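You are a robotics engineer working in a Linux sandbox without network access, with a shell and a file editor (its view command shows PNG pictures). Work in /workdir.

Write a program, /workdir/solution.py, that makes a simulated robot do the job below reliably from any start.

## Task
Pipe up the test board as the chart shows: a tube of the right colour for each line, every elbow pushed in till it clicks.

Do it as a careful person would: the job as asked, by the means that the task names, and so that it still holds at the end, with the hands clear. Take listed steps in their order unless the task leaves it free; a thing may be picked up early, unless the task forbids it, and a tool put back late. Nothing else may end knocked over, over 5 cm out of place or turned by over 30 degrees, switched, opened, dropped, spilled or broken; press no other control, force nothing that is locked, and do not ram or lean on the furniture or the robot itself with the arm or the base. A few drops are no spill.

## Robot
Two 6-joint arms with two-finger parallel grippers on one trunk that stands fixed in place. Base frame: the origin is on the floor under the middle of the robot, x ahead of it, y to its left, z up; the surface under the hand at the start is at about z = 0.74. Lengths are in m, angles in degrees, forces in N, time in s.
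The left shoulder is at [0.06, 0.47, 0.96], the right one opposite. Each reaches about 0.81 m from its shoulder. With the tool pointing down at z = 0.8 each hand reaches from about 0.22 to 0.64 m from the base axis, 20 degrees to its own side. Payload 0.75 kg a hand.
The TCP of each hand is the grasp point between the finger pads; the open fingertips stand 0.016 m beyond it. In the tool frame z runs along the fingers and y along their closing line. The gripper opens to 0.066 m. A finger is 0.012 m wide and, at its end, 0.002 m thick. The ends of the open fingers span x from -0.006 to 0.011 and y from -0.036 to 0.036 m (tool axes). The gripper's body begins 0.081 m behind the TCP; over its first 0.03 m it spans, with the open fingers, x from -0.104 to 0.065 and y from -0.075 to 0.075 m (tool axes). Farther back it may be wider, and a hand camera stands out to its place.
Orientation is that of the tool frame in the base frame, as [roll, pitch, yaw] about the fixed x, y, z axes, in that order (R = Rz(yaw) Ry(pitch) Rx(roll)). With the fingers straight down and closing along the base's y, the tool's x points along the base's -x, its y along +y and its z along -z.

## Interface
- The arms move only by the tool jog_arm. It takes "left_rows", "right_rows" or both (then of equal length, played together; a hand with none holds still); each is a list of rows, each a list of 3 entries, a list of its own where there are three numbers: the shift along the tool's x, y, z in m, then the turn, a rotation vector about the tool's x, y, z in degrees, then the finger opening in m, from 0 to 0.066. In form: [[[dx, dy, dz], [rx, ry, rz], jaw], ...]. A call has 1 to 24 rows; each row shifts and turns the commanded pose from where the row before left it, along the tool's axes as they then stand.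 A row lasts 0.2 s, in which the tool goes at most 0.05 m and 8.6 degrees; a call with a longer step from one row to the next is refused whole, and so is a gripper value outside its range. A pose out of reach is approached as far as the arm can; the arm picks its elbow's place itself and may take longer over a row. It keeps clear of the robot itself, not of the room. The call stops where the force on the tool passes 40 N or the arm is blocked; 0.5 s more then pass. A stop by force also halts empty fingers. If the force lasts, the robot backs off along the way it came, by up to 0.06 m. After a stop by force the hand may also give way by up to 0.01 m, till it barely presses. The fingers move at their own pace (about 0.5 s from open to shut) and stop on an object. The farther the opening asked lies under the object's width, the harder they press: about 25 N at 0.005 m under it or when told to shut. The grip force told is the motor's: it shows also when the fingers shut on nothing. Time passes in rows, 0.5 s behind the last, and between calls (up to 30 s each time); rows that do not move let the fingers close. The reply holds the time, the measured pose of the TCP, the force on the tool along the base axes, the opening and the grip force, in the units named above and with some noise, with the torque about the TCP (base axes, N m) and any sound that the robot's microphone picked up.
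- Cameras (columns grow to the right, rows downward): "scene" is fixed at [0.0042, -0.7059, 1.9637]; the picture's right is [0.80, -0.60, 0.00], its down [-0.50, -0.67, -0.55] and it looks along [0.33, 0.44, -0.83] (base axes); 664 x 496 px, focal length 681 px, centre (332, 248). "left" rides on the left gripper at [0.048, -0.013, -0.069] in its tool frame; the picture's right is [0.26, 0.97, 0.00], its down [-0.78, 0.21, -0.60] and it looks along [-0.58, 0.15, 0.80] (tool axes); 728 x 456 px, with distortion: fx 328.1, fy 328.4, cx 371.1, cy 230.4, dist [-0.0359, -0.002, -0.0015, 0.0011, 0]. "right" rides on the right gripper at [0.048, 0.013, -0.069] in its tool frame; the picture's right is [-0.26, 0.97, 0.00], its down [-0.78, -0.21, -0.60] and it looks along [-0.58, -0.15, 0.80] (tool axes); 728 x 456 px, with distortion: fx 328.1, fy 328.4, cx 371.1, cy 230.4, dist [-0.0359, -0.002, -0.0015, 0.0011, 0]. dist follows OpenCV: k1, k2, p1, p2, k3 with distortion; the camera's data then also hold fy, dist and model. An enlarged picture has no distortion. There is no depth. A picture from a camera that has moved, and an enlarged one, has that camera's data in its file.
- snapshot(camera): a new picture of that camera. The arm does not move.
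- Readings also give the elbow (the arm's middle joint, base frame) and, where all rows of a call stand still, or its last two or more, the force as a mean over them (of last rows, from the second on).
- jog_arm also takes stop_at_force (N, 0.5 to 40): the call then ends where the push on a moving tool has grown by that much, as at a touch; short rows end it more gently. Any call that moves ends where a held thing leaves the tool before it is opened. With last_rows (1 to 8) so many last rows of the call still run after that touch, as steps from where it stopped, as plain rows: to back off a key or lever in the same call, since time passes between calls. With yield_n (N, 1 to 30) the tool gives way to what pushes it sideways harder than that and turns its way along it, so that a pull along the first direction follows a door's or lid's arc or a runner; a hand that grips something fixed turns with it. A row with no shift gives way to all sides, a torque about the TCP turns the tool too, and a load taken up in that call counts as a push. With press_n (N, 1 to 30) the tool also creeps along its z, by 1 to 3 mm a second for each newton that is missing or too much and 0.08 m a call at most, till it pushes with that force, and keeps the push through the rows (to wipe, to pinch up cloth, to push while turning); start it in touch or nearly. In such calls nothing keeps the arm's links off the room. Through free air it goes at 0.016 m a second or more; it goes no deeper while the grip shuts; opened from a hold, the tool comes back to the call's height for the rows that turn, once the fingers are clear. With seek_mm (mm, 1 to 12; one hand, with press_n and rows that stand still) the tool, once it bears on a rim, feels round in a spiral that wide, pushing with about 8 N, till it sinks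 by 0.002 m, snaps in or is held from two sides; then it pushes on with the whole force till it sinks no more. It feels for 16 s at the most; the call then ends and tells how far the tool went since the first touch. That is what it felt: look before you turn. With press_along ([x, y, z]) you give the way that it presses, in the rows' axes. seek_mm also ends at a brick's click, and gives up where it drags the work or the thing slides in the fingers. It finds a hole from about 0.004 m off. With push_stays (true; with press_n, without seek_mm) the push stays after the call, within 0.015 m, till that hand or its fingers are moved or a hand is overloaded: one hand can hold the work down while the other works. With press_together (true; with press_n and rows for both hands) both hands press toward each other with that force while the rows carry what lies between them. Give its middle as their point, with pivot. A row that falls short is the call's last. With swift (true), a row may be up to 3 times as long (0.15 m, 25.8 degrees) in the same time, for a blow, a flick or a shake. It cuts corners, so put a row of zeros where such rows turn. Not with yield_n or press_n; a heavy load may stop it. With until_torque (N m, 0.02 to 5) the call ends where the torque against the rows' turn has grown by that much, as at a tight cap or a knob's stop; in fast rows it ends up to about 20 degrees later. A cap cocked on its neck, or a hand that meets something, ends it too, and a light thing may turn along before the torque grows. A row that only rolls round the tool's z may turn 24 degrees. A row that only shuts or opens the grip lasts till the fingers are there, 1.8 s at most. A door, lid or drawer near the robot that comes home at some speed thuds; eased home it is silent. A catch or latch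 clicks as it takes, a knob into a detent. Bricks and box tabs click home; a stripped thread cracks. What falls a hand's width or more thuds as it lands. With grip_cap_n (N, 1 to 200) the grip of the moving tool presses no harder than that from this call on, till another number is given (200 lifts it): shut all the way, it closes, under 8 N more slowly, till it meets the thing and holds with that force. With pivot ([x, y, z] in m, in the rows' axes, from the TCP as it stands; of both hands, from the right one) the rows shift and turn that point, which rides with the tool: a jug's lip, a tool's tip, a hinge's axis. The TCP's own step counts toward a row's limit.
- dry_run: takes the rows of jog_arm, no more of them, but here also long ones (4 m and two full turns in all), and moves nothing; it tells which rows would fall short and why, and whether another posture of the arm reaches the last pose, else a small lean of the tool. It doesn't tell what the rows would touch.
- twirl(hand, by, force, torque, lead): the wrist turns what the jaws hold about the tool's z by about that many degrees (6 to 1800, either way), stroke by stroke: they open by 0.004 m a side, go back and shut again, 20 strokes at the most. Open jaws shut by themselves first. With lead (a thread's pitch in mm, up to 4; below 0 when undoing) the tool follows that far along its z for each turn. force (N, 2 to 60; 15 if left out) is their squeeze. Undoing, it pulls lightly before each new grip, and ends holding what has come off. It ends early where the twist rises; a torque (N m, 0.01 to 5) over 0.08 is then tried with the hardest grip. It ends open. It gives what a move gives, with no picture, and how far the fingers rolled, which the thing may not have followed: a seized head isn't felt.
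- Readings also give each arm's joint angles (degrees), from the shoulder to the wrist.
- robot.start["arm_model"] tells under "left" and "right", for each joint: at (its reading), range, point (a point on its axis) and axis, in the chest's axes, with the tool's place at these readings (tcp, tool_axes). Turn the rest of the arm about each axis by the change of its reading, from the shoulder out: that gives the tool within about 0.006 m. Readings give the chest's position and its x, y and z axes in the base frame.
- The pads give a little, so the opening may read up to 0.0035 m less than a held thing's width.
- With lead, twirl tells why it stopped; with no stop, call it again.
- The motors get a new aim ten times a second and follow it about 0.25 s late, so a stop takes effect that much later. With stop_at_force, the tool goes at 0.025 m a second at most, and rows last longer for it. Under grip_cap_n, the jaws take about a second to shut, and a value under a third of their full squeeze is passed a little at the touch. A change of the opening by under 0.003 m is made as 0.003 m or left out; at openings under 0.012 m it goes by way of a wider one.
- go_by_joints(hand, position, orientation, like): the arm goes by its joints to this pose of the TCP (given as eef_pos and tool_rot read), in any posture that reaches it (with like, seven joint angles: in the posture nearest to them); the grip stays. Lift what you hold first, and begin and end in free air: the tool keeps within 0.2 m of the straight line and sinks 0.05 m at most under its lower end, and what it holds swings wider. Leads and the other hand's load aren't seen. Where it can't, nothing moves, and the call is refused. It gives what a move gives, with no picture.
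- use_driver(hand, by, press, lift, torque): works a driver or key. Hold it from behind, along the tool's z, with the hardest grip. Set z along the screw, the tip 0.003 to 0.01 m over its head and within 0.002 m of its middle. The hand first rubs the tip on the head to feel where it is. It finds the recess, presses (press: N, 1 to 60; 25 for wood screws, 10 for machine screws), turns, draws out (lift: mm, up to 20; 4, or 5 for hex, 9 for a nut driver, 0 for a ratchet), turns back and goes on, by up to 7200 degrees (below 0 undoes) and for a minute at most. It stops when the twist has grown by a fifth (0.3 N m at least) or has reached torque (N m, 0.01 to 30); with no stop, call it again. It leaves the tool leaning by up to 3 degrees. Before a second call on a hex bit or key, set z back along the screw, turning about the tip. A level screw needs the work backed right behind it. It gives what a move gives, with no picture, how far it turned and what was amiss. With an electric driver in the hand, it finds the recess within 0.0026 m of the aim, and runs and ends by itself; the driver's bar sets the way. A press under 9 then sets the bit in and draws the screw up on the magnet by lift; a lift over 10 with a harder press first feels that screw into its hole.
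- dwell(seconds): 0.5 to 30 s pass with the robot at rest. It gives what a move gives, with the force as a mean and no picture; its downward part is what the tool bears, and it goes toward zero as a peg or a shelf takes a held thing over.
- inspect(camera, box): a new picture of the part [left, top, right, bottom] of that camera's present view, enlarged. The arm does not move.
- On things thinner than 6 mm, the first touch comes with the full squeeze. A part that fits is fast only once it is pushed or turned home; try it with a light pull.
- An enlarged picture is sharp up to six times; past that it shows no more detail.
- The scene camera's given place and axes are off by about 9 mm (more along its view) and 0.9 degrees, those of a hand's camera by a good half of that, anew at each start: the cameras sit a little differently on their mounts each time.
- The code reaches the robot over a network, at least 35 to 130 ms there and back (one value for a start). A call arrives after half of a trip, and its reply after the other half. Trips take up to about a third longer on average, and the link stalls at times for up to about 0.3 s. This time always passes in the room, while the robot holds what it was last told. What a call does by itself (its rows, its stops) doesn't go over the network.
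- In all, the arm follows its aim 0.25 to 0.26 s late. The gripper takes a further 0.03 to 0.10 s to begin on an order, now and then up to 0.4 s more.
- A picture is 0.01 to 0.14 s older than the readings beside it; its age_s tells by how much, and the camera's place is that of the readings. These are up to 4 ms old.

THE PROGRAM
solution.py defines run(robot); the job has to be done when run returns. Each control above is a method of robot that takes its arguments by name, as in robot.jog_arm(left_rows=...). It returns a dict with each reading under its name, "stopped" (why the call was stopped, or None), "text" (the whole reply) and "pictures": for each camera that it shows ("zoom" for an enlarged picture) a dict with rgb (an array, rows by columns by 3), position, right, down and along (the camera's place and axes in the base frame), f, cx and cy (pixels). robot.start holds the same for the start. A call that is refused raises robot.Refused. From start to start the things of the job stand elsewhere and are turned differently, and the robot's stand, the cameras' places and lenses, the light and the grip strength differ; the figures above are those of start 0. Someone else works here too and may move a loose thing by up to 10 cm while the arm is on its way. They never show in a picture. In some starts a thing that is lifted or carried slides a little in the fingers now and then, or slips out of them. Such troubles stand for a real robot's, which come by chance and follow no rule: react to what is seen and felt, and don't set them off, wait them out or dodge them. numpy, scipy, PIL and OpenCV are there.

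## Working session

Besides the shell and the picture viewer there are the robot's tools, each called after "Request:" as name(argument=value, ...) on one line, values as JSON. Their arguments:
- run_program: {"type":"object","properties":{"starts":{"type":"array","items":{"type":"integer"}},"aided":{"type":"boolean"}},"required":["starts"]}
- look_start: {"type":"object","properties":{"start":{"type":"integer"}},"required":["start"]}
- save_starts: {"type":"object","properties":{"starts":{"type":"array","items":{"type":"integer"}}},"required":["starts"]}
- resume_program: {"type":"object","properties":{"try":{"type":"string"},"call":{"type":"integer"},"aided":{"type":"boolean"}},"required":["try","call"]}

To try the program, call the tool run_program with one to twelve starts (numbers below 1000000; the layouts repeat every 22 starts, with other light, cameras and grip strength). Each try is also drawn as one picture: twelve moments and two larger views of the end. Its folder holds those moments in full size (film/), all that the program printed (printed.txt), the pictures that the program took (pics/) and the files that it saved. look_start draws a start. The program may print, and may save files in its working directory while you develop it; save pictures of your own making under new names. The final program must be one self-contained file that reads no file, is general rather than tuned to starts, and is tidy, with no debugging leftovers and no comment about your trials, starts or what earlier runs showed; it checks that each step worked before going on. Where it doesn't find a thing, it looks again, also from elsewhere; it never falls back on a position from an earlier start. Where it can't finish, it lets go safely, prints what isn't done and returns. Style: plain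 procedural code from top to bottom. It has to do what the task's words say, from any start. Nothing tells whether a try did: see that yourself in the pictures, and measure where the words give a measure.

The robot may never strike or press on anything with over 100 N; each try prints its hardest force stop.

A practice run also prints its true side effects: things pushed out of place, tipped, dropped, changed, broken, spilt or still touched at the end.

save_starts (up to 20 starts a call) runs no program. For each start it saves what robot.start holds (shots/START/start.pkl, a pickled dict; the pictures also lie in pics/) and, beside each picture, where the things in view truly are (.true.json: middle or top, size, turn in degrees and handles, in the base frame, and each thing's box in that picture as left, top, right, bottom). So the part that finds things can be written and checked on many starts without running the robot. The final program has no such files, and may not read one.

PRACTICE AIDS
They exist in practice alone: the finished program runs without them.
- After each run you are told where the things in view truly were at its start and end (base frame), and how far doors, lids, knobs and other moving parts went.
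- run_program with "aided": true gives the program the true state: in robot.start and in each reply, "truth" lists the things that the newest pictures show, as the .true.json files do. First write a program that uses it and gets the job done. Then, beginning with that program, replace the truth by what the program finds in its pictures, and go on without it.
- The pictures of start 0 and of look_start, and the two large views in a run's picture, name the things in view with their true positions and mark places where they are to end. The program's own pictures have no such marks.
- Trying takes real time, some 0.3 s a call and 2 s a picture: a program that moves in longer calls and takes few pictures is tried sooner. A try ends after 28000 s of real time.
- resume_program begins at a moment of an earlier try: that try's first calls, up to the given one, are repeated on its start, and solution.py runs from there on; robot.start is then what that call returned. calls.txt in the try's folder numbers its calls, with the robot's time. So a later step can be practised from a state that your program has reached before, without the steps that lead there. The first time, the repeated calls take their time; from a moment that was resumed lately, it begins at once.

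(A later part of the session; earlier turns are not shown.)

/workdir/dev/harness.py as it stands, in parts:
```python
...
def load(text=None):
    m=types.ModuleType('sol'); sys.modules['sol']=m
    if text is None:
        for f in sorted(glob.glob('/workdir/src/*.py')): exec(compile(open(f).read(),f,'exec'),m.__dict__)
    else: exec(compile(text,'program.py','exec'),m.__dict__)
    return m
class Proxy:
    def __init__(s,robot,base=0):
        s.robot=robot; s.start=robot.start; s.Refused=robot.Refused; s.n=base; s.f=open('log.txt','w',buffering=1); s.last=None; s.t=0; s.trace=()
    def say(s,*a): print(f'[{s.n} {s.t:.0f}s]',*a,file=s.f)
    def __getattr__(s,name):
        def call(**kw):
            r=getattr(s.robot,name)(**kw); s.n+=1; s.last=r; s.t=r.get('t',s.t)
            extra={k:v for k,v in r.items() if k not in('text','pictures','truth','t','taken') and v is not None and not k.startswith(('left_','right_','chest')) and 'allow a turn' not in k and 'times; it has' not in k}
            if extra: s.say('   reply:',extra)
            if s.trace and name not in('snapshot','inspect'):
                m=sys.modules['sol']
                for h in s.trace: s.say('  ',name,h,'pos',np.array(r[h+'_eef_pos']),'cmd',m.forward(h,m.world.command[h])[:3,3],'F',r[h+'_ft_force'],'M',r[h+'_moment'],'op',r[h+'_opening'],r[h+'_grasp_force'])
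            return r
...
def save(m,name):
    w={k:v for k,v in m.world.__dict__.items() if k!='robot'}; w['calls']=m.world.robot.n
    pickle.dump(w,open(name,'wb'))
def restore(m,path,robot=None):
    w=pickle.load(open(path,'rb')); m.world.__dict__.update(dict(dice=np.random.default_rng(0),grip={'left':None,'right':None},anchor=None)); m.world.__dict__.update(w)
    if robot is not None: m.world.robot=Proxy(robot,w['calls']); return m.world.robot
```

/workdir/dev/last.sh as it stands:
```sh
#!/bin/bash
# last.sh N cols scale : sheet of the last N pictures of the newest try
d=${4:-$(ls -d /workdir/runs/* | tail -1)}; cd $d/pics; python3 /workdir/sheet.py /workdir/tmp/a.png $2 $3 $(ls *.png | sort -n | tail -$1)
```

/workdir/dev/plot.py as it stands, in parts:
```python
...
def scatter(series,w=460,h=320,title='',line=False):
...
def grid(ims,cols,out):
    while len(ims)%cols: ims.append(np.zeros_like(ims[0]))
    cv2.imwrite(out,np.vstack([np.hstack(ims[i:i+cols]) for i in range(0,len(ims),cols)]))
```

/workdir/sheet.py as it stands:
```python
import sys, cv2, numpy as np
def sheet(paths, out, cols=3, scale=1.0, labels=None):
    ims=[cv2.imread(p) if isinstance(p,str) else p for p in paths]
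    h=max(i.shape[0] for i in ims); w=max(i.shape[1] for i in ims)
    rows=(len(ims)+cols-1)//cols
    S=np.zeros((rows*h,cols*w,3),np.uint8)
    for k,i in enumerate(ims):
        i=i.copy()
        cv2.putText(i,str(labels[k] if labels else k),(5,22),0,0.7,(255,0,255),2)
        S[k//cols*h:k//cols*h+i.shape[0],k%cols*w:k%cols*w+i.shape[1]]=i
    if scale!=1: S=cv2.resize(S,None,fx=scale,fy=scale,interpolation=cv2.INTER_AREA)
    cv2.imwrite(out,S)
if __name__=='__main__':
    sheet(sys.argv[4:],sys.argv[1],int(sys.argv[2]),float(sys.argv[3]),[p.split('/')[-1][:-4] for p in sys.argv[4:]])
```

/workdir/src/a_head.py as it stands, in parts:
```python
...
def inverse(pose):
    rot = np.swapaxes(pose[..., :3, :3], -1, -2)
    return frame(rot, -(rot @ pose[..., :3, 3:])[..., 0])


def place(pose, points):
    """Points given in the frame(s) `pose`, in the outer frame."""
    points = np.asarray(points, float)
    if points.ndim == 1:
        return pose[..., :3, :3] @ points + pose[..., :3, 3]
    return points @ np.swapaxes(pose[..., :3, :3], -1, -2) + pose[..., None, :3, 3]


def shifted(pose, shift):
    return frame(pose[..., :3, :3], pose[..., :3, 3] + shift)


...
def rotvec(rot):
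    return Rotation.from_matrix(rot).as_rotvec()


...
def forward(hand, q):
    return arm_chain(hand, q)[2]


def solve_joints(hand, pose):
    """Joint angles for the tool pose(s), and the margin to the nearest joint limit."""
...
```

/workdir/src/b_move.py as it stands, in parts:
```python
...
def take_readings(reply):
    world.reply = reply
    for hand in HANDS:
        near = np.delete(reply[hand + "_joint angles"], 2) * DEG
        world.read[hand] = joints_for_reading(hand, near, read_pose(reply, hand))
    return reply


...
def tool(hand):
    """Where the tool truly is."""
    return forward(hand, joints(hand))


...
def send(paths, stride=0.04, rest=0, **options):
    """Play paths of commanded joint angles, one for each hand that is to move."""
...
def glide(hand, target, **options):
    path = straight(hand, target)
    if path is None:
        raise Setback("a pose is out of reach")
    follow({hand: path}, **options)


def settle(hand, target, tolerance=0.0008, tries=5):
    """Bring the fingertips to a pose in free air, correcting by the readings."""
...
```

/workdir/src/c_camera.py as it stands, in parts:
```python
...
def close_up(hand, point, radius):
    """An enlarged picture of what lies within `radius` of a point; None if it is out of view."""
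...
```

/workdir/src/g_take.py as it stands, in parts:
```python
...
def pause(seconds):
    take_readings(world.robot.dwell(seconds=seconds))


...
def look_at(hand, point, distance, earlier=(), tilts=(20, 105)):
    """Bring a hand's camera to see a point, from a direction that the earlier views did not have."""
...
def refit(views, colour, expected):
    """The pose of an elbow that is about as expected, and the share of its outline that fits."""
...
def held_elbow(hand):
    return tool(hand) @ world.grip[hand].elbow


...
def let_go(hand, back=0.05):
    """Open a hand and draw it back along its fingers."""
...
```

View /workdir/tmp/a.png

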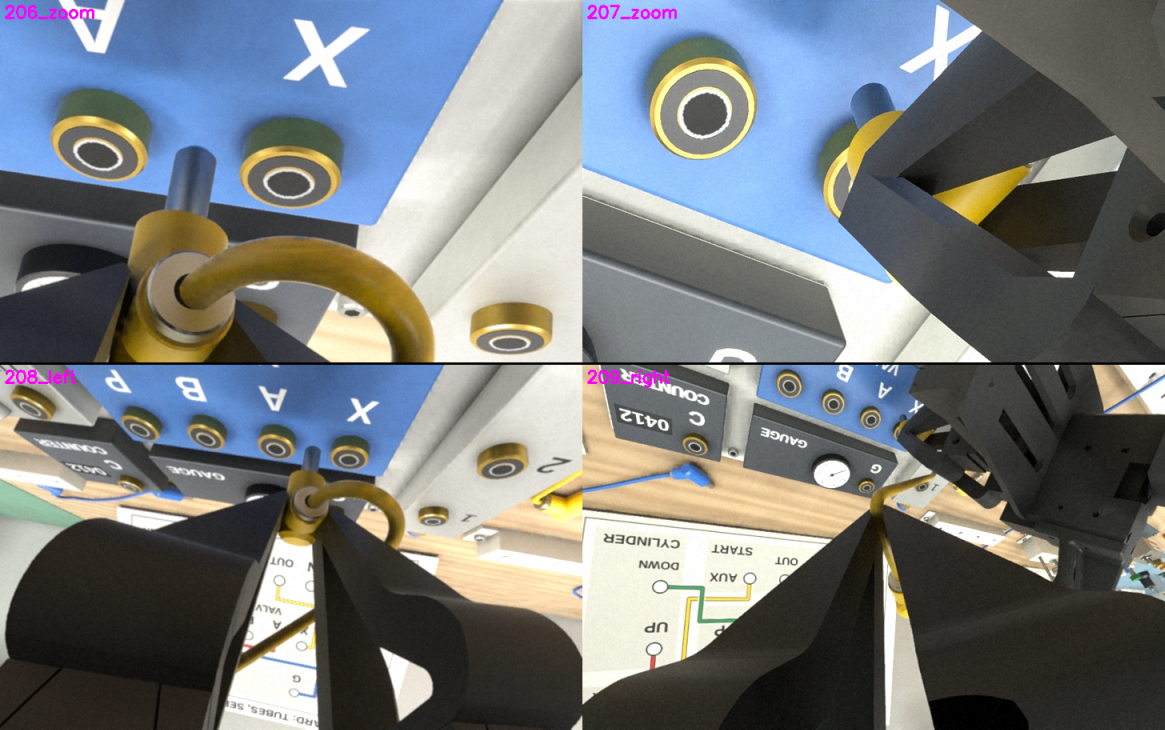

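```bash
cd /workdir; cat > solution.py <<'EOF'
import sys; sys.path.insert(0,'/workdir/dev')
from harness import *
def run(robot):
    m=load(); globals().update({k:v for k,v in m.__dict__.items() if k!='run' and not k.startswith('__')})
    P=restore(m,'/workdir/runs/018_start3/above.pkl',robot); take_readings(robot.start)
    T,port=world.T,world.port
    glide('right',shifted(tool('right'),[0.04,0,-0.04]))
    let_go('right'); world.hanging=np.zeros((2,3)); m.load_slack=lambda p:np.ones(np.shape(next(iter(p.values())))[:-1])
    look_at('right',port+[0,0,0.015],0.2,tilts=(45,70))
    P.trace=['left']
    glide('left',T,stride=0.01); P.say(settle('left',T))
    vs=[close_up(h,port+[0,0,0.015],0.03) for h in HANDS]
    e,sh=refit(vs,'yellow',held_elbow('left')); P.say(place(e,STEM_TIP)-port,e[:3,2]); P.say(inverse(tool('left'))@e)
    world.grip['left'].elbow=inverse(tool('left'))@e
    save(m,'end.pkl')
EOF
```

```text
(no output)
```

Request:
resume_program(try="018_start3", call=168)

```text
start 3: the program ran to its end; ended at 207 s after 11 calls; force stops 0; side effects: tb yellow4 a is still touched; tb yellow4 is still touched; picture: runs/019_start3/film.png
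truly, at the start (base frame, m): blue air tube middle [0.366, 0.219, 0.754]; blue elbow middle [0.267, 0.232, 0.753], turned -97.0 degrees; blue elbow middle [0.495, 0.209, 0.746], turned 166.0 degrees; blue air tube middle [0.64, -0.257, 0.743]; blue elbow middle [0.588, -0.142, 0.746], turned -179.0 degrees; blue elbow middle [0.624, -0.33, 0.747], turned 141.0 degrees; blue air tube middle [0.632, 0.353, 0.747]; blue elbow middle [0.513, 0.352, 0.747], turned 127.0 degrees; blue elbow middle [0.675, 0.383, 0.748], turned 177.0 degrees; yellow air tube middle [0.391, 0.128, 0.744]; yellow elbow middle [0.284, 0.112, 0.746], turned -151.0 degrees; yellow elbow middle [0.491, 0.158, 0.746], turned -92.0 degrees; yellow air tube middle [0.402, -0.384, 0.755]; yellow elbow middle [0.353, -0.372, 0.746], turned 150.0 degrees; yellow elbow middle [0.525, -0.387, 0.746], turned -180.0 degrees; red air tube middle [0.462, 0.323, 0.751]
truly, at the end (base frame, m): blue air tube middle [0.366, 0.219, 0.754]; blue elbow middle [0.267, 0.232, 0.753], turned -97.0 degrees; blue air tube middle [0.64, -0.257, 0.743]; blue elbow middle [0.588, -0.142, 0.746], turned -179.0 degrees; blue elbow middle [0.624, -0.33, 0.747], turned 141.0 degrees; blue air tube middle [0.632, 0.353, 0.747]; blue elbow middle [0.513, 0.352, 0.747], turned 127.0 degrees; yellow air tube middle [0.391, 0.128, 0.744]; yellow elbow middle [0.284, 0.112, 0.746], turned -151.0 degrees; yellow elbow middle [0.491, 0.158, 0.746], turned -92.0 degrees; yellow air tube middle [0.455, -0.016, 0.811]; yellow elbow middle [0.446, 0.016, 0.797], turned 81.0 degrees; yellow elbow middle [0.48, -0.067, 0.78], turned 12.0 degrees; red air tube middle [0.462, 0.323, 0.751]; red elbow middle [0.384, 0.276, 0.746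], turned 156.0 degrees; red elbow middle [0.534, 0.385, 0.746], turned -47.0 degrees
```

```bash
cd /workdir; cat runs/019_start3/log.txt;  cd runs/019_start3; python3 /workdir/sheet.py /workdir/tmp/a.png 2 0.8 $(ls pics/*.png | sort -n | tail -3) n*.jpg
```

```text
[170 199s]    reply: {'heard': 'thud'}
[174 204s]    jog_arm left pos [0.4466 0.0121 0.8181] cmd [0.4461 0.0122 0.8625] F [1.8, -3.5, 4.2] M [0.18, 0.07, 0.25] op 0.0115 32.9
[175 205s]    jog_arm left pos [0.4463 0.0104 0.8164] cmd [0.4427 0.0129 0.8117] F [-7.8, 12.7, 4.0] M [0.25, -0.08, 0.15] op 0.0115 32.8
[176 206s]    jog_arm left pos [0.4463 0.0108 0.8164] cmd [0.4443 0.007  0.8158] F [2.6, -2.9, -0.4] M [-0.3, 0.1, -0.12] op 0.0115 33.2
[177 207s]    jog_arm left pos [0.4453 0.0101 0.8166] cmd [0.4446 0.0072 0.8289] F [5.8, -7.3, 0.4] M [-0.29, 0.09, -0.11] op 0.0115 33.0
[177 207s] 0.0007333040006033214
[179 207s] refit 0.1229 0.6104 shift [-0.2869 -0.1565  0.3136] turn [-0.5919  0.1156 -0.4187]
[179 207s] [ 0.0002 -0.0006  0.0056] [ 0.0008  0.0114 -0.9999]
[179 207s] [[ 0.7672 -0.0028  0.6413  0.0014]
 [-0.0041  0.9999  0.0093 -0.0002]
 [-0.6413 -0.0097  0.7672  0.0075]
 [ 0.      0.      0.      1.    ]]
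```

View /workdir/tmp/a.png

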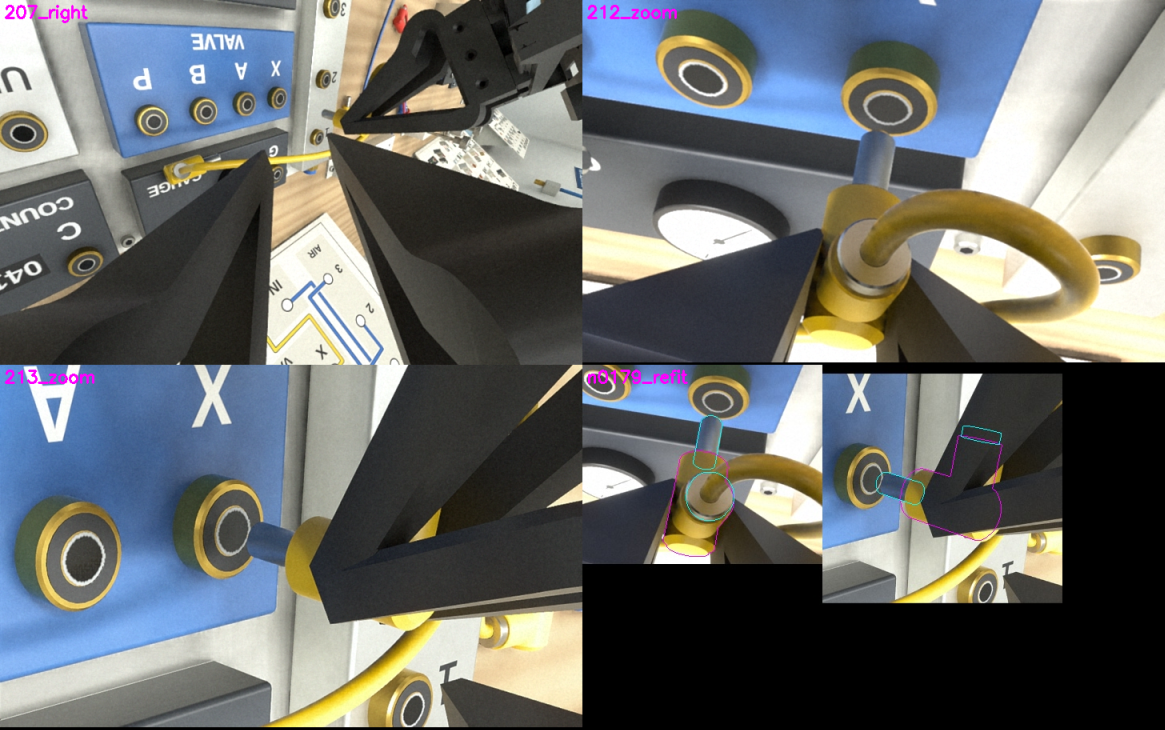

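```bash
cd /workdir; cat > solution.py <<'EOF'
import sys; sys.path.insert(0,'/workdir/dev')
from harness import *
def run(robot):
    m=load(); globals().update({k:v for k,v in m.__dict__.items() if k!='run' and not k.startswith('__')})
    P=restore(m,'/workdir/runs/019_start3/end.pkl',robot); take_readings(robot.start)
    T,port=world.T,world.port
    def push(d):
        C=forward('left',world.command['left']); q=solve_joints('left',shifted(C,d))[0]
        r=send({'left':q[None]},stride=0.004,rest=2)
        e=held_elbow('left')
        P.say('tip',(place(e,STEM_TIP)-port)*1000,'cmd',(forward('left',world.command['left'])-forward('left',world.read['left']))[:3,3]*1000,'F',r['left_ft_force'],'M',r['left_moment'],r['left_opening'])
        return r
    for i in range(26):
        r=push([0,0,-0.002])
        if i%3==2: close_up('right',port+[0,0,0.015],0.03)
        if r.get('heard') or r['stopped']: break
    for i in range(2): push([0,0,-0.002])
    vs=[close_up(h,port+[0,0,0.015],0.03) for h in HANDS]
    e,sh=refit(vs,'yellow',held_elbow('left')); P.say(place(e,STEM_TIP)-port,e[:3,2]); P.say(inverse(tool('left'))@e)
    save(m,'end.pkl')
EOF
```

```text
(no output)
```

Request:
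resume_program(try="019_start3", call=179)

```text
start 3: the program ran to its end; ended at 241 s after 38 calls; force stops 0; side effects: tb yellow4 a is still touched; tb yellow4 is still touched; picture: runs/020_start3/film.png
truly, at the start (base frame, m): blue air tube middle [0.366, 0.219, 0.754]; blue elbow middle [0.267, 0.232, 0.753], turned -97.0 degrees; blue elbow middle [0.495, 0.209, 0.746], turned 166.0 degrees; blue air tube middle [0.64, -0.257, 0.743]; blue elbow middle [0.588, -0.142, 0.746], turned -179.0 degrees; blue elbow middle [0.624, -0.33, 0.747], turned 141.0 degrees; blue air tube middle [0.632, 0.353, 0.747]; blue elbow middle [0.513, 0.352, 0.747], turned 127.0 degrees; blue elbow middle [0.675, 0.383, 0.748], turned 177.0 degrees; yellow air tube middle [0.391, 0.128, 0.744]; yellow elbow middle [0.284, 0.112, 0.746], turned -151.0 degrees; yellow elbow middle [0.491, 0.158, 0.746], turned -92.0 degrees; yellow air tube middle [0.402, -0.384, 0.755]; yellow elbow middle [0.353, -0.372, 0.746], turned 150.0 degrees; yellow elbow middle [0.525, -0.387, 0.746], turned -180.0 degrees; red air tube middle [0.462, 0.323, 0.751]
truly, at the end (base frame, m): blue air tube middle [0.366, 0.219, 0.754]; blue elbow middle [0.267, 0.232, 0.753], turned -97.0 degrees; blue air tube middle [0.64, -0.257, 0.743]; blue elbow middle [0.588, -0.142, 0.746], turned -179.0 degrees; blue elbow middle [0.624, -0.33, 0.747], turned 141.0 degrees; blue air tube middle [0.632, 0.353, 0.747]; blue elbow middle [0.513, 0.352, 0.747], turned 127.0 degrees; yellow air tube middle [0.391, 0.128, 0.744]; yellow elbow middle [0.284, 0.112, 0.746], turned -151.0 degrees; yellow elbow middle [0.491, 0.158, 0.746], turned -92.0 degrees; yellow air tube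 middle [0.464, -0.026, 0.803]; yellow elbow middle [0.453, 0.005, 0.785], turned 80.0 degrees; yellow elbow middle [0.488, -0.077, 0.779], turned 22.0 degrees; red air tube middle [0.462, 0.323, 0.751]; red elbow middle [0.384, 0.276, 0.746], turned 156.0 degrees; red elbow middle [0.534, 0.385, 0.746], turned -47.0 degrees
```

```bash
cd /workdir; cat runs/020_start3/log.txt;  cd runs/020_start3; python3 /workdir/sheet.py /workdir/tmp/a.png 3 0.5 $(ls pics/*.png | sort -n | tail -9) n*.jpg
```

```text
[180 208s] tip [ 0.6159 -0.4767  6.3124] cmd [-1.9374 -2.9998  9.8289] F [2.9, -5.4, 0.2] M [-0.1, 0.13, 0.0] 0.0115
[181 210s] tip [ 1.093  -2.4483  6.7121] cmd [-2.3    -1.3512  7.4486] F [5.4, -10.1, 0.6] M [0.26, -0.08, 0.11] 0.0115
[182 211s] tip [ 1.0029 -2.7133  6.811 ] cmd [-2.2068 -1.1378  5.353 ] F [3.3, -5.7, -0.3] M [0.23, 0.02, 0.22] 0.0115
[184 212s] tip [ 1.1716 -3.1765  6.9292] cmd [-2.317  -0.804   3.2467] F [0.9, -4.2, 0.4] M [0.18, 0.06, 0.2] 0.0115
[185 213s] tip [ 1.0488 -3.51    6.94  ] cmd [-2.1373 -0.5176  1.2413] F [0.8, -0.4, 2.0] M [0.17, 0.09, 0.24] 0.0115
[186 214s] tip [ 1.6864 -4.4963  7.4621] cmd [-2.6136  0.2744 -1.2558] F [0.0, -0.9, 3.0] M [0.17, 0.1, 0.22] 0.0115
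[188 216s] tip [ 1.9693 -4.8512  7.5715] cmd [-2.8102  0.5786 -3.3529] F [-2.0, 2.0, 2.7] M [0.17, 0.07, 0.24] 0.0115
[189 217s] tip [ 2.1117 -4.5982  5.3735] cmd [-2.9222  0.3872 -3.1439] F [-2.3, 2.3, 3.6] M [0.14, 0.08, 0.26] 0.0115
[190 218s] tip [ 2.125  -4.7694  3.2926] cmd [-2.9104  0.5706 -3.0529] F [-2.6, 4.6, 3.8] M [0.19, 0.06, 0.25] 0.0115
[192 219s] tip [ 1.8597 -4.7293  1.1007] cmd [-2.6387  0.51   -2.8484] F [-2.2, 3.5, 4.5] M [0.18, 0.07, 0.26] 0.0115
[193 220s] tip [ 1.9761 -4.8071  0.01  ] cmd [-2.7337  0.5928 -3.7511] F [-2.2, 4.4, 4.0] M [0.16, 0.07, 0.27] 0.0115
[194 222s] tip [ 2.4538 -5.1723 -0.7767] cmd [-3.1088  0.9513 -4.9511] F [-2.8, 5.5, 5.7] M [0.17, 0.08, 0.24] 0.0115
[196 223s] tip [ 2.6373 -5.3534 -0.7642] cmd [-3.221   1.1747 -6.9579] F [-6.2, 8.1, 8.1] M [0.23, 0.08, 0.2] 0.0115
[197 224s] tip [ 2.9941 -5.6237 -0.8414] cmd [-3.4362  1.4913 -8.8664] F [-7.3, 10.7, 9.2] M [0.26, 0.14, 0.23] 0.0115
[198 225s] tip [ 3.5704 -6.2248 -0.7348] cmd [ -3.8362   1.9947 -10.9464] F [-4.8, 5.3, 10.5] M [0.27, 0.16, 0.23] 0.0115
[200 226s] tip [ 3.8132 -6.4819 -0.7105] cmd [ -3.9385   2.2861 -12.9563] F [-6.4, 8.8, 12.6] M [0.3, 0.18, 0.24] 0.0115
[201 228s] tip [ 4.1116 -6.9934 -0.905 ] cmd [ -4.1202   2.7885 -14.745 ] F [-7.8, 11.5, 13.7] M [0.34, 0.16, 0.22] 0.0115
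[202 229s] tip [ 4.7627 -7.251  -0.9831] cmd [ -4.6335   3.0928 -16.6538] F [-10.0, 14.0, 17.0] M [0.39, 0.2, 0.24] 0.0115
[204 230s] tip [ 5.7046 -7.7385 -1.0658] cmd [ -5.4198   3.5684 -18.5525] F [-10.2, 13.3, 17.6] M [0.37, 0.18, 0.3] 0.0115
[205 231s] tip [ 7.3854 -8.6572 -1.3573] cmd [ -6.9299   4.396  -20.2335] F [-8.4, 9.6, 17.0] M [0.39, 0.15, 0.24] 0.0113
[206 232s] tip [ 8.2123 -9.28   -1.5135] cmd [ -7.6237   4.8959 -22.0527] F [-7.8, 9.5, 18.4] M [0.37, 0.16, 0.23] 0.0113
[208 234s] tip [  7.6125 -11.2804  -7.0805] cmd [ -7.1283   6.4798 -18.453 ] F [-1.7, 3.1, 12.3] M [0.02, 0.02, 0.12] 0.0113
[209 235s] tip [  7.8063 -11.4021  -7.1825] cmd [ -7.2186   6.6795 -20.3411] F [-4.2, 6.9, 15.4] M [0.04, 0.1, 0.11] 0.0113
[210 236s] tip [  8.2484 -11.5516  -7.2483] cmd [ -7.5317   6.8673 -22.2595] F [-6.3, 9.1, 17.3] M [0.15, 0.1, 0.16] 0.0113
[212 237s] tip [  8.5443 -11.8995  -7.4469] cmd [ -7.73     7.1759 -24.0444] F [-5.8, 8.4, 18.6] M [0.23, 0.09, 0.26] 0.0113
[213 238s] tip [  8.905  -12.2012  -7.4208] cmd [ -8.0241   7.4742 -26.0606] F [-6.2, 9.2, 19.2] M [0.24, 0.08, 0.24] 0.0113
[214 239s] tip [  9.6979 -12.5606  -7.3367] cmd [ -8.723    7.8701 -28.1377] F [-8.8, 12.8, 22.4] M [0.26, 0.12, 0.21] 0.0113
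[215 241s] tip [ 10.2408 -13.1167  -7.3939] cmd [ -9.1255   8.3864 -30.0568] F [-8.9, 12.3, 22.6] M [0.33, 0.12, 0.29] 0.0113
[217 241s] refit 0.0978 0.4756 shift [ 2.3344 -0.1842 -0.6632] turn [-1.69   -1.6837 21.9319]
[217 241s] [ 0.0088 -0.0127 -0.0067] [ 0.0872 -0.0161 -0.9961]
[217 241s] [[ 0.7252 -0.3108  0.6145  0.0028]
 [ 0.3702  0.9284  0.0326 -0.0004]
 [-0.5806  0.2038  0.7883  0.0055]
 [ 0.      0.      0.      1.    ]]
```

View /workdir/tmp/a.png

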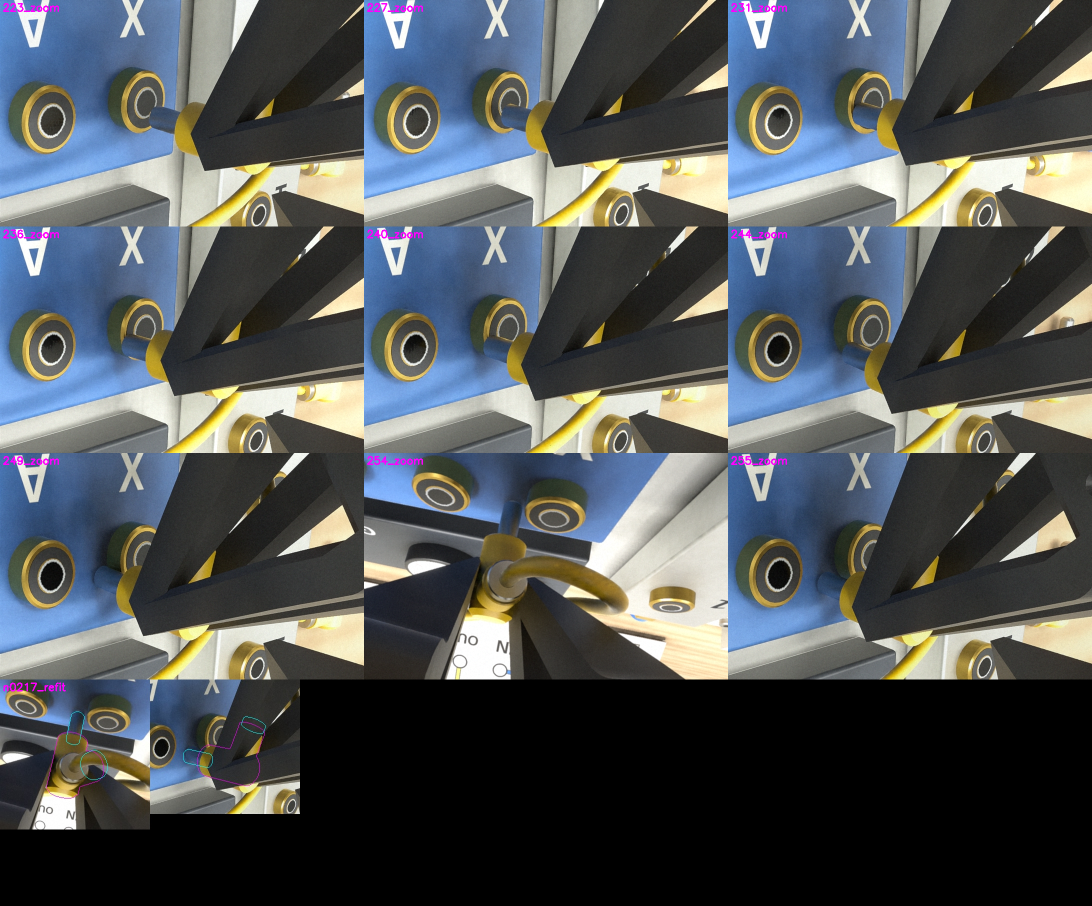

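```bash
cd /workdir; python3 - <<'EOF'
s=open('dev/harness.py').read()
s=s.replace("            if s.trace and name","""            if name=='jog_arm':
                m=sys.modules['sol']; pickle.dump(dict(n=s.n,kw=kw,r={k:v for k,v in r.items() if k not in('pictures','truth','text')},cmd=dict(m.world.command)),s.rec); s.rec.flush()
            if s.trace and name""").replace("s.trace=()","s.trace=(); s.rec=open('rec.pkl','wb')")
open('dev/harness.py','w').write(s)
EOF
cat > solution.py <<'EOF'
import sys; sys.path.insert(0,'/workdir/dev')
from harness import *
def run(robot):
    m=load(); globals().update({k:v for k,v in m.__dict__.items() if k!='run' and not k.startswith('__')})
    P=restore(m,'/workdir/runs/019_start3/end.pkl',robot); take_readings(robot.start)
    T,port=world.T,world.port
    def show():
        r=world.reply; e=held_elbow('left')
        P.say('tip',(place(e,STEM_TIP)-port)*1000,'cmd',(forward('left',world.command['left'])-forward('left',world.read['left']))[:3,3]*1000,'F',r['left_ft_force'],'M',r['left_moment'],r['left_opening'])
    def at(h): return shifted(T,port+[0,0,h]-place(T@world.grip['left'].elbow,STEM_TIP))
    for h in (0.03,0.015,0.008,0.004,0.002):
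        glide('left',at(h),stride=0.006); show()
    save(m,'near.pkl')
    down=(tool('left')[:3,:3].T@-UP).tolist()
    r=take_readings(P.jog_arm(left_rows=[[[0,0,0],[0,0,0],0]]*3,press_n=20,seek_mm=4,press_along=down)); P.say(r['text']); show()
    vs=[close_up(h,port+[0,0,0.015],0.03) for h in HANDS]
    pause(1); show()
    save(m,'end.pkl')
EOF
```

```text
(no output)
```

Request:
resume_program(try="019_start3", call=179)

```text
start 3: the program ran to its end; ended at 234 s after 9 calls; force stops 0; side effects: tb yellow4 a is still touched; tb yellow4 is still touched; picture: runs/021_start3/film.png
truly, at the start (base frame, m): blue air tube middle [0.366, 0.219, 0.754]; blue elbow middle [0.267, 0.232, 0.753], turned -97.0 degrees; blue elbow middle [0.495, 0.209, 0.746], turned 166.0 degrees; blue air tube middle [0.64, -0.257, 0.743]; blue elbow middle [0.588, -0.142, 0.746], turned -179.0 degrees; blue elbow middle [0.624, -0.33, 0.747], turned 141.0 degrees; blue air tube middle [0.632, 0.353, 0.747]; blue elbow middle [0.513, 0.352, 0.747], turned 127.0 degrees; blue elbow middle [0.675, 0.383, 0.748], turned 177.0 degrees; yellow air tube middle [0.391, 0.128, 0.744]; yellow elbow middle [0.284, 0.112, 0.746], turned -151.0 degrees; yellow elbow middle [0.491, 0.158, 0.746], turned -92.0 degrees; yellow air tube middle [0.402, -0.384, 0.755]; yellow elbow middle [0.353, -0.372, 0.746], turned 150.0 degrees; yellow elbow middle [0.525, -0.387, 0.746], turned -180.0 degrees; red air tube middle [0.462, 0.323, 0.751]
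truly, at the end (base frame, m): blue air tube middle [0.366, 0.219, 0.754]; blue elbow middle [0.267, 0.232, 0.753], turned -97.0 degrees; blue elbow middle [0.495, 0.209, 0.746], turned 166.0 degrees; blue air tube middle [0.64, -0.257, 0.743]; blue elbow middle [0.588, -0.142, 0.746], turned -179.0 degrees; blue elbow middle [0.624, -0.33, 0.747], turned 141.0 degrees; blue air tube middle [0.632, 0.353, 0.747]; blue elbow middle [0.513, 0.352, 0.747], turned 127.0 degrees; blue elbow middle [0.675, 0.383, 0.748], turned 177.0 degrees; yellow air tube middle [0.391, 0.128, 0.744]; yellow elbow middle [0.284, 0.112, 0.746], turned -151.0 degrees; yellow elbow middle [0.491, 0.158, 0.746], turned -92.0 degrees; yellow air tube middle [0.459, -0.017, 0.807]; yellow elbow middle [0.448, 0.013, 0.791], turned 82.0 degrees; yellow elbow middle [0.482, -0.069, 0.781], turned 16.0 degrees; red air tube middle [0.462, 0.323, 0.751]
```

```bash
cd /workdir; grep -v '^right\|^chest' runs/021_start3/log.txt; dev/last.sh 2 2 0.7
```

```text
[180 209s] tip [-0.445   0.5749 28.9376] cmd [ 1.5926 -3.9304 18.7992] F [0.4, -0.5, -1.8] M [-0.19, -0.1, -0.23] 0.0115
[181 211s] tip [ 1.0855 -2.3331 17.731 ] cmd [-1.2406  2.1949 -4.2957] F [-1.6, 4.3, 3.2] M [-0.01, -0.07, -0.08] 0.0115
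[182 213s] tip [ 0.6695 -1.688  10.09  ] cmd [-1.819   3.7507 -6.5934] F [1.1, -2.5, 4.0] M [0.12, 0.11, 0.23] 0.0115
[183 214s] tip [-0.3341  1.469   2.4064] cmd [-1.6527  2.5234 -4.9926] F [-0.2, 0.7, 4.1] M [0.18, 0.0, 0.2] 0.0115
[184 215s] tip [ 1.3499 -1.7518  3.4324] cmd [-0.6255 -1.8003  0.0113] F [-7.2, 11.5, 3.8] M [0.18, 0.02, 0.23] 0.0115
[185 232s]    reply: {'the left tool went since the first touch': [-0.0007, 0.0006, -0.0019]}
[185 232s] t: 232.5
left_eef_pos: [0.447, 0.0077, 0.808]
left_tool_rot: [-176.8, 43.7, 171.0]
left_ft_force: [11.3, -14.6, 9.9]
left_mean force: [0.61, -0.83, 10.83]
left_moment: [-0.05, -0.17, 0.21]
left_opening: 0.0113
left_grasp_force: 33.1
left_joint angles: [59.6, 45.4, 0.0, 80.5, -58.7, 35.6, 93.2]
left_elbow: [0.189, 0.2499, 1.1278]
left joints allow a turn about the tool's z of: [270.0, -80.0]
the left tool went since the first touch: [-0.0007, 0.0006, -0.0019]
[185 232s] tip [ 4.2552 -4.4246 -2.336 ] cmd [-1.1956 -0.4212  6.2324] F [11.3, -14.6, 9.9] M [-0.05, -0.17, 0.21] 0.0113
[188 234s] tip [ 4.1596 -4.2862 -2.4412] cmd [-1.0963 -0.5208  6.3362] F [10.5, -13.1, 10.1] M [-0.04, -0.16, 0.16] 0.0113
```

View /workdir/tmp/a.png

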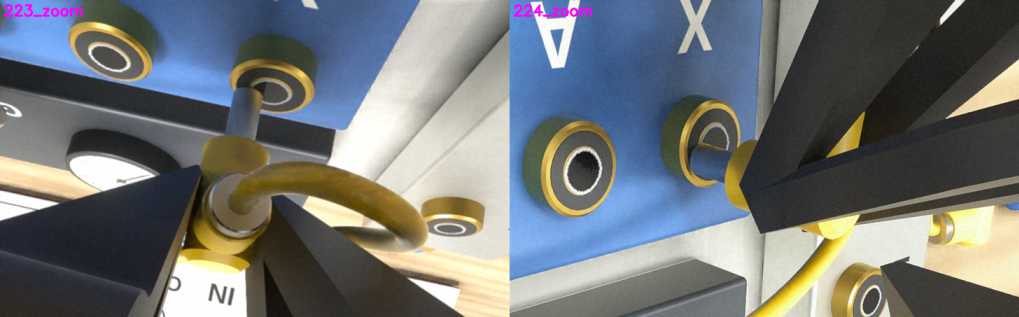

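```bash
cd /workdir; cat > solution.py <<'EOF'
import sys; sys.path.insert(0,'/workdir/dev')
from harness import *
def run(robot):
    m=load(); globals().update({k:v for k,v in m.__dict__.items() if k!='run' and not k.startswith('__')})
    P=restore(m,'/workdir/runs/019_start3/end.pkl',robot); take_readings(robot.start)
    T,port=world.T,world.port; out=[]
    def rec(tag):
        r=world.reply; out.append(dict(tag=tag,t=r['t'],cmd=world.command['left'].copy(),read=world.read['left'].copy(),W=np.r_[r['left_ft_force'],r['left_moment']],Fm=r.get('left_mean force')))
    for post,off in enumerate(([0,0,0.06],[-0.06,0.15,0.06])):
        glide('left',shifted(T,off)); q0=world.read['left']+sag('left',world.read['left'])
        sc=np.array([0.1,0.25,0.15,0.12,0.12,0.12])*DEG
        for k in list(range(0,9))+list(range(7,-9,-1))+list(range(-7,5)):
            send({'left':(q0+k*sc)[None]},stride=0.02,rest=2); rec((post,'step',k))
            if k in(8,-8):
                for s in(1,2,4): pause(s); rec((post,'dwell',k))
        for k in (8,-8,6,-6,4,-4,0):
            send({'left':(q0+k*sc)[None]},stride=0.01); rec((post,'jump',k)); pause(1); rec((post,'dwell',k))
    pickle.dump(out,open('id.pkl','wb'))
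EOF
```

```text
(no output)
```

Request:
resume_program(try="019_start3", call=179)

```text
start 3: the program ran to its end; ended at 376 s after 116 calls; force stops 0; side effects: tb yellow4 a is still touched; picture: runs/022_start3/film.png
truly, at the start (base frame, m): blue air tube middle [0.366, 0.219, 0.754]; blue elbow middle [0.267, 0.232, 0.753], turned -97.0 degrees; blue elbow middle [0.495, 0.209, 0.746], turned 166.0 degrees; blue air tube middle [0.64, -0.257, 0.743]; blue elbow middle [0.588, -0.142, 0.746], turned -179.0 degrees; blue elbow middle [0.624, -0.33, 0.747], turned 141.0 degrees; blue air tube middle [0.632, 0.353, 0.747]; blue elbow middle [0.513, 0.352, 0.747], turned 127.0 degrees; blue elbow middle [0.675, 0.383, 0.748], turned 177.0 degrees; yellow air tube middle [0.391, 0.128, 0.744]; yellow elbow middle [0.284, 0.112, 0.746], turned -151.0 degrees; yellow elbow middle [0.491, 0.158, 0.746], turned -92.0 degrees; yellow air tube middle [0.402, -0.384, 0.755]; yellow elbow middle [0.353, -0.372, 0.746], turned 150.0 degrees; yellow elbow middle [0.525, -0.387, 0.746], turned -180.0 degrees; red air tube middle [0.462, 0.323, 0.751]
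truly, at the end (base frame, m): blue air tube middle [0.366, 0.219, 0.754]; blue elbow middle [0.267, 0.232, 0.753], turned -97.0 degrees; blue elbow middle [0.495, 0.209, 0.746], turned 166.0 degrees; blue air tube middle [0.64, -0.257, 0.743]; blue elbow middle [0.588, -0.142, 0.746], turned -179.0 degrees; blue elbow middle [0.624, -0.33, 0.747], turned 141.0 degrees; blue air tube middle [0.632, 0.353, 0.747]; blue elbow middle [0.513, 0.352, 0.747], turned 127.0 degrees; blue elbow middle [0.675, 0.383, 0.748], turned 177.0 degrees; yellow air tube middle [0.391, 0.128, 0.744]; yellow elbow middle [0.284, 0.112, 0.746], turned -151.0 degrees; yellow elbow middle [0.491, 0.158, 0.746], turned -92.0 degrees; yellow air tube middle [0.398, 0.13, 0.833]; yellow elbow middle [0.391, 0.163, 0.865], turned 83.0 degrees; yellow elbow middle [0.403, 0.054, 0.76], turned 73.0 degrees; red air tube middle [0.462, 0.323, 0.751]
```

```bash
cd /workdir; cat dev/plot.py; python3 -c "import matplotlib" 
```

```text
import numpy as np, cv2
def scatter(series,w=460,h=320,title='',line=False):
    im=np.full((h,w,3),255,np.uint8); X=np.concatenate([s[0] for s in series]); Y=np.concatenate([s[1] for s in series])
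    x0,x1,y0,y1=X.min(),X.max()+1e-9,Y.min(),Y.max()+1e-9
    fx=lambda x:int(45+(x-x0)/(x1-x0)*(w-55)); fy=lambda y:int(h-22-(y-y0)/(y1-y0)*(h-45))
    for t in np.linspace(0,1,5):
        cv2.putText(im,'%.3g'%(x0+t*(x1-x0)),(fx(x0+t*(x1-x0))-20,h-5),0,0.4,(0,0,0)); cv2.putText(im,'%.3g'%(y0+t*(y1-y0)),(0,fy(y0+t*(y1-y0))),0,0.4,(0,0,0))
        cv2.line(im,(45,fy(y0+t*(y1-y0))),(w,fy(y0+t*(y1-y0))),(225,225,225))
    for s,c in zip(series,[(0,0,255),(255,0,0),(0,160,0),(0,0,0),(200,0,200),(0,160,200)]*5):
        pts=[(fx(x),fy(y)) for x,y in zip(*s)]
        for p in pts: cv2.circle(im,p,2,c,-1)
        if line: cv2.polylines(im,[np.array(pts)],False,c)
    cv2.putText(im,title,(100,14),0,0.5,(0,0,0)); return im
def grid(ims,cols,out):
    while len(ims)%cols: ims.append(np.zeros_like(ims[0]))
    cv2.imwrite(out,np.vstack([np.hstack(ims[i:i+cols]) for i in range(0,len(ims),cols)]))Traceback (most recent call last):
  File "<string>", line 1, in <module>
    import matplotlib
ModuleNotFoundError: No module named 'matplotlib'
```

```bash
cd /workdir; cat > tmp/t.py <<'EOF'
from harness import *
from plot import *
m=load(); globals().update({k:v for k,v in m.__dict__.items() if not k.startswith('__') and k!='grid'})
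restore(m,'/workdir/runs/019_start3/end.pkl')
out=pickle.load(open('/workdir/runs/022_start3/id.pkl','rb'))
def jac(h,q):
    p=forward(h,q+np.vstack([np.zeros(6),1e-5*np.eye(6)])); return np.hstack([p[1:,:3,3]-p[0,:3,3],rotvec(p[1:,:3,:3]@p[0,:3,:3].T)]).T/1e-5
ims=[]
for post in(0,1):
    o=[x for x in out if x['tag'][0]==post]; C=np.array([x['cmd'] for x in o])/DEG; R=np.array([x['read'] for x in o])/DEG
    tau=np.array([jac('left',x['read']).T@x['W'] for x in o]); print(R[0])
    for j in range(6):
        ims.append(scatter([(np.arange(len(o)),C[:,j]-C[0,j]),(np.arange(len(o)),R[:,j]-C[0,j])],w=420,h=230,title=f'{post} j{j+1}',line=True))
        e=(C-R)[:,j]; a=np.polyfit(e,tau[:,j],1); print(post,j+1,'Nm/deg',a,'res',np.std(tau[:,j]-np.polyval(a,e)),'range',e.min(),e.max())
grid(ims,3,'/workdir/tmp/a.png')
EOF
dev/py tmp/t.py
```

```text
[ 59.3827  38.8317  76.7816 -44.8409  44.3097  75.3252]
0 1 Nm/deg [-1.6084  0.2908] res 0.6138698983622385 range -0.25160882393483064 0.3576034350995272
0 2 Nm/deg [-1.0052 -1.476 ] res 0.6775194640802685 range -1.8905848242753223 0.2751914902345973
0 3 Nm/deg [-0.6166 -0.5436] res 1.314665745498125 range 0.020668992876281322 0.8948685960699692
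0 4 Nm/deg [-0.3816 -0.1985] res 0.1898910209007899 range -0.5793015385341889 0.4182658106359156
0 5 Nm/deg [ 0.1148 -0.3042] res 0.8076898733155933 range -0.814701176124558 -0.015896813094727236
0 6 Nm/deg [-0.0485  0.0073] res 0.05909006430611321 range -0.47562238060200457 0.6444395408558989
[ 54.9316  13.9425 119.4501 -63.2108  30.1338  95.7779]
1 1 Nm/deg [-1.1472  0.1153] res 0.3595596860740677 range -0.26171926173112325 0.282009688082681
1 2 Nm/deg [-1.4308 -0.8324] res 0.4807653252637349 range -1.1139368522072157 0.4841605052028388
1 3 Nm/deg [-1.4918 -0.2693] res 0.8009072667662551 range -0.36050047751497516 0.7236625621440567
1 4 Nm/deg [-0.279  -0.1507] res 0.12772140812816396 range -0.9227964299051905 0.5287932035706575
1 5 Nm/deg [-0.4796 -0.1585] res 0.260681005899594 range -0.4553323216510279 0.27364446097186246
1 6 Nm/deg [-0.0858 -0.0162] res 0.06710634089348508 range -0.8270270087552234 0.76898590485456
```

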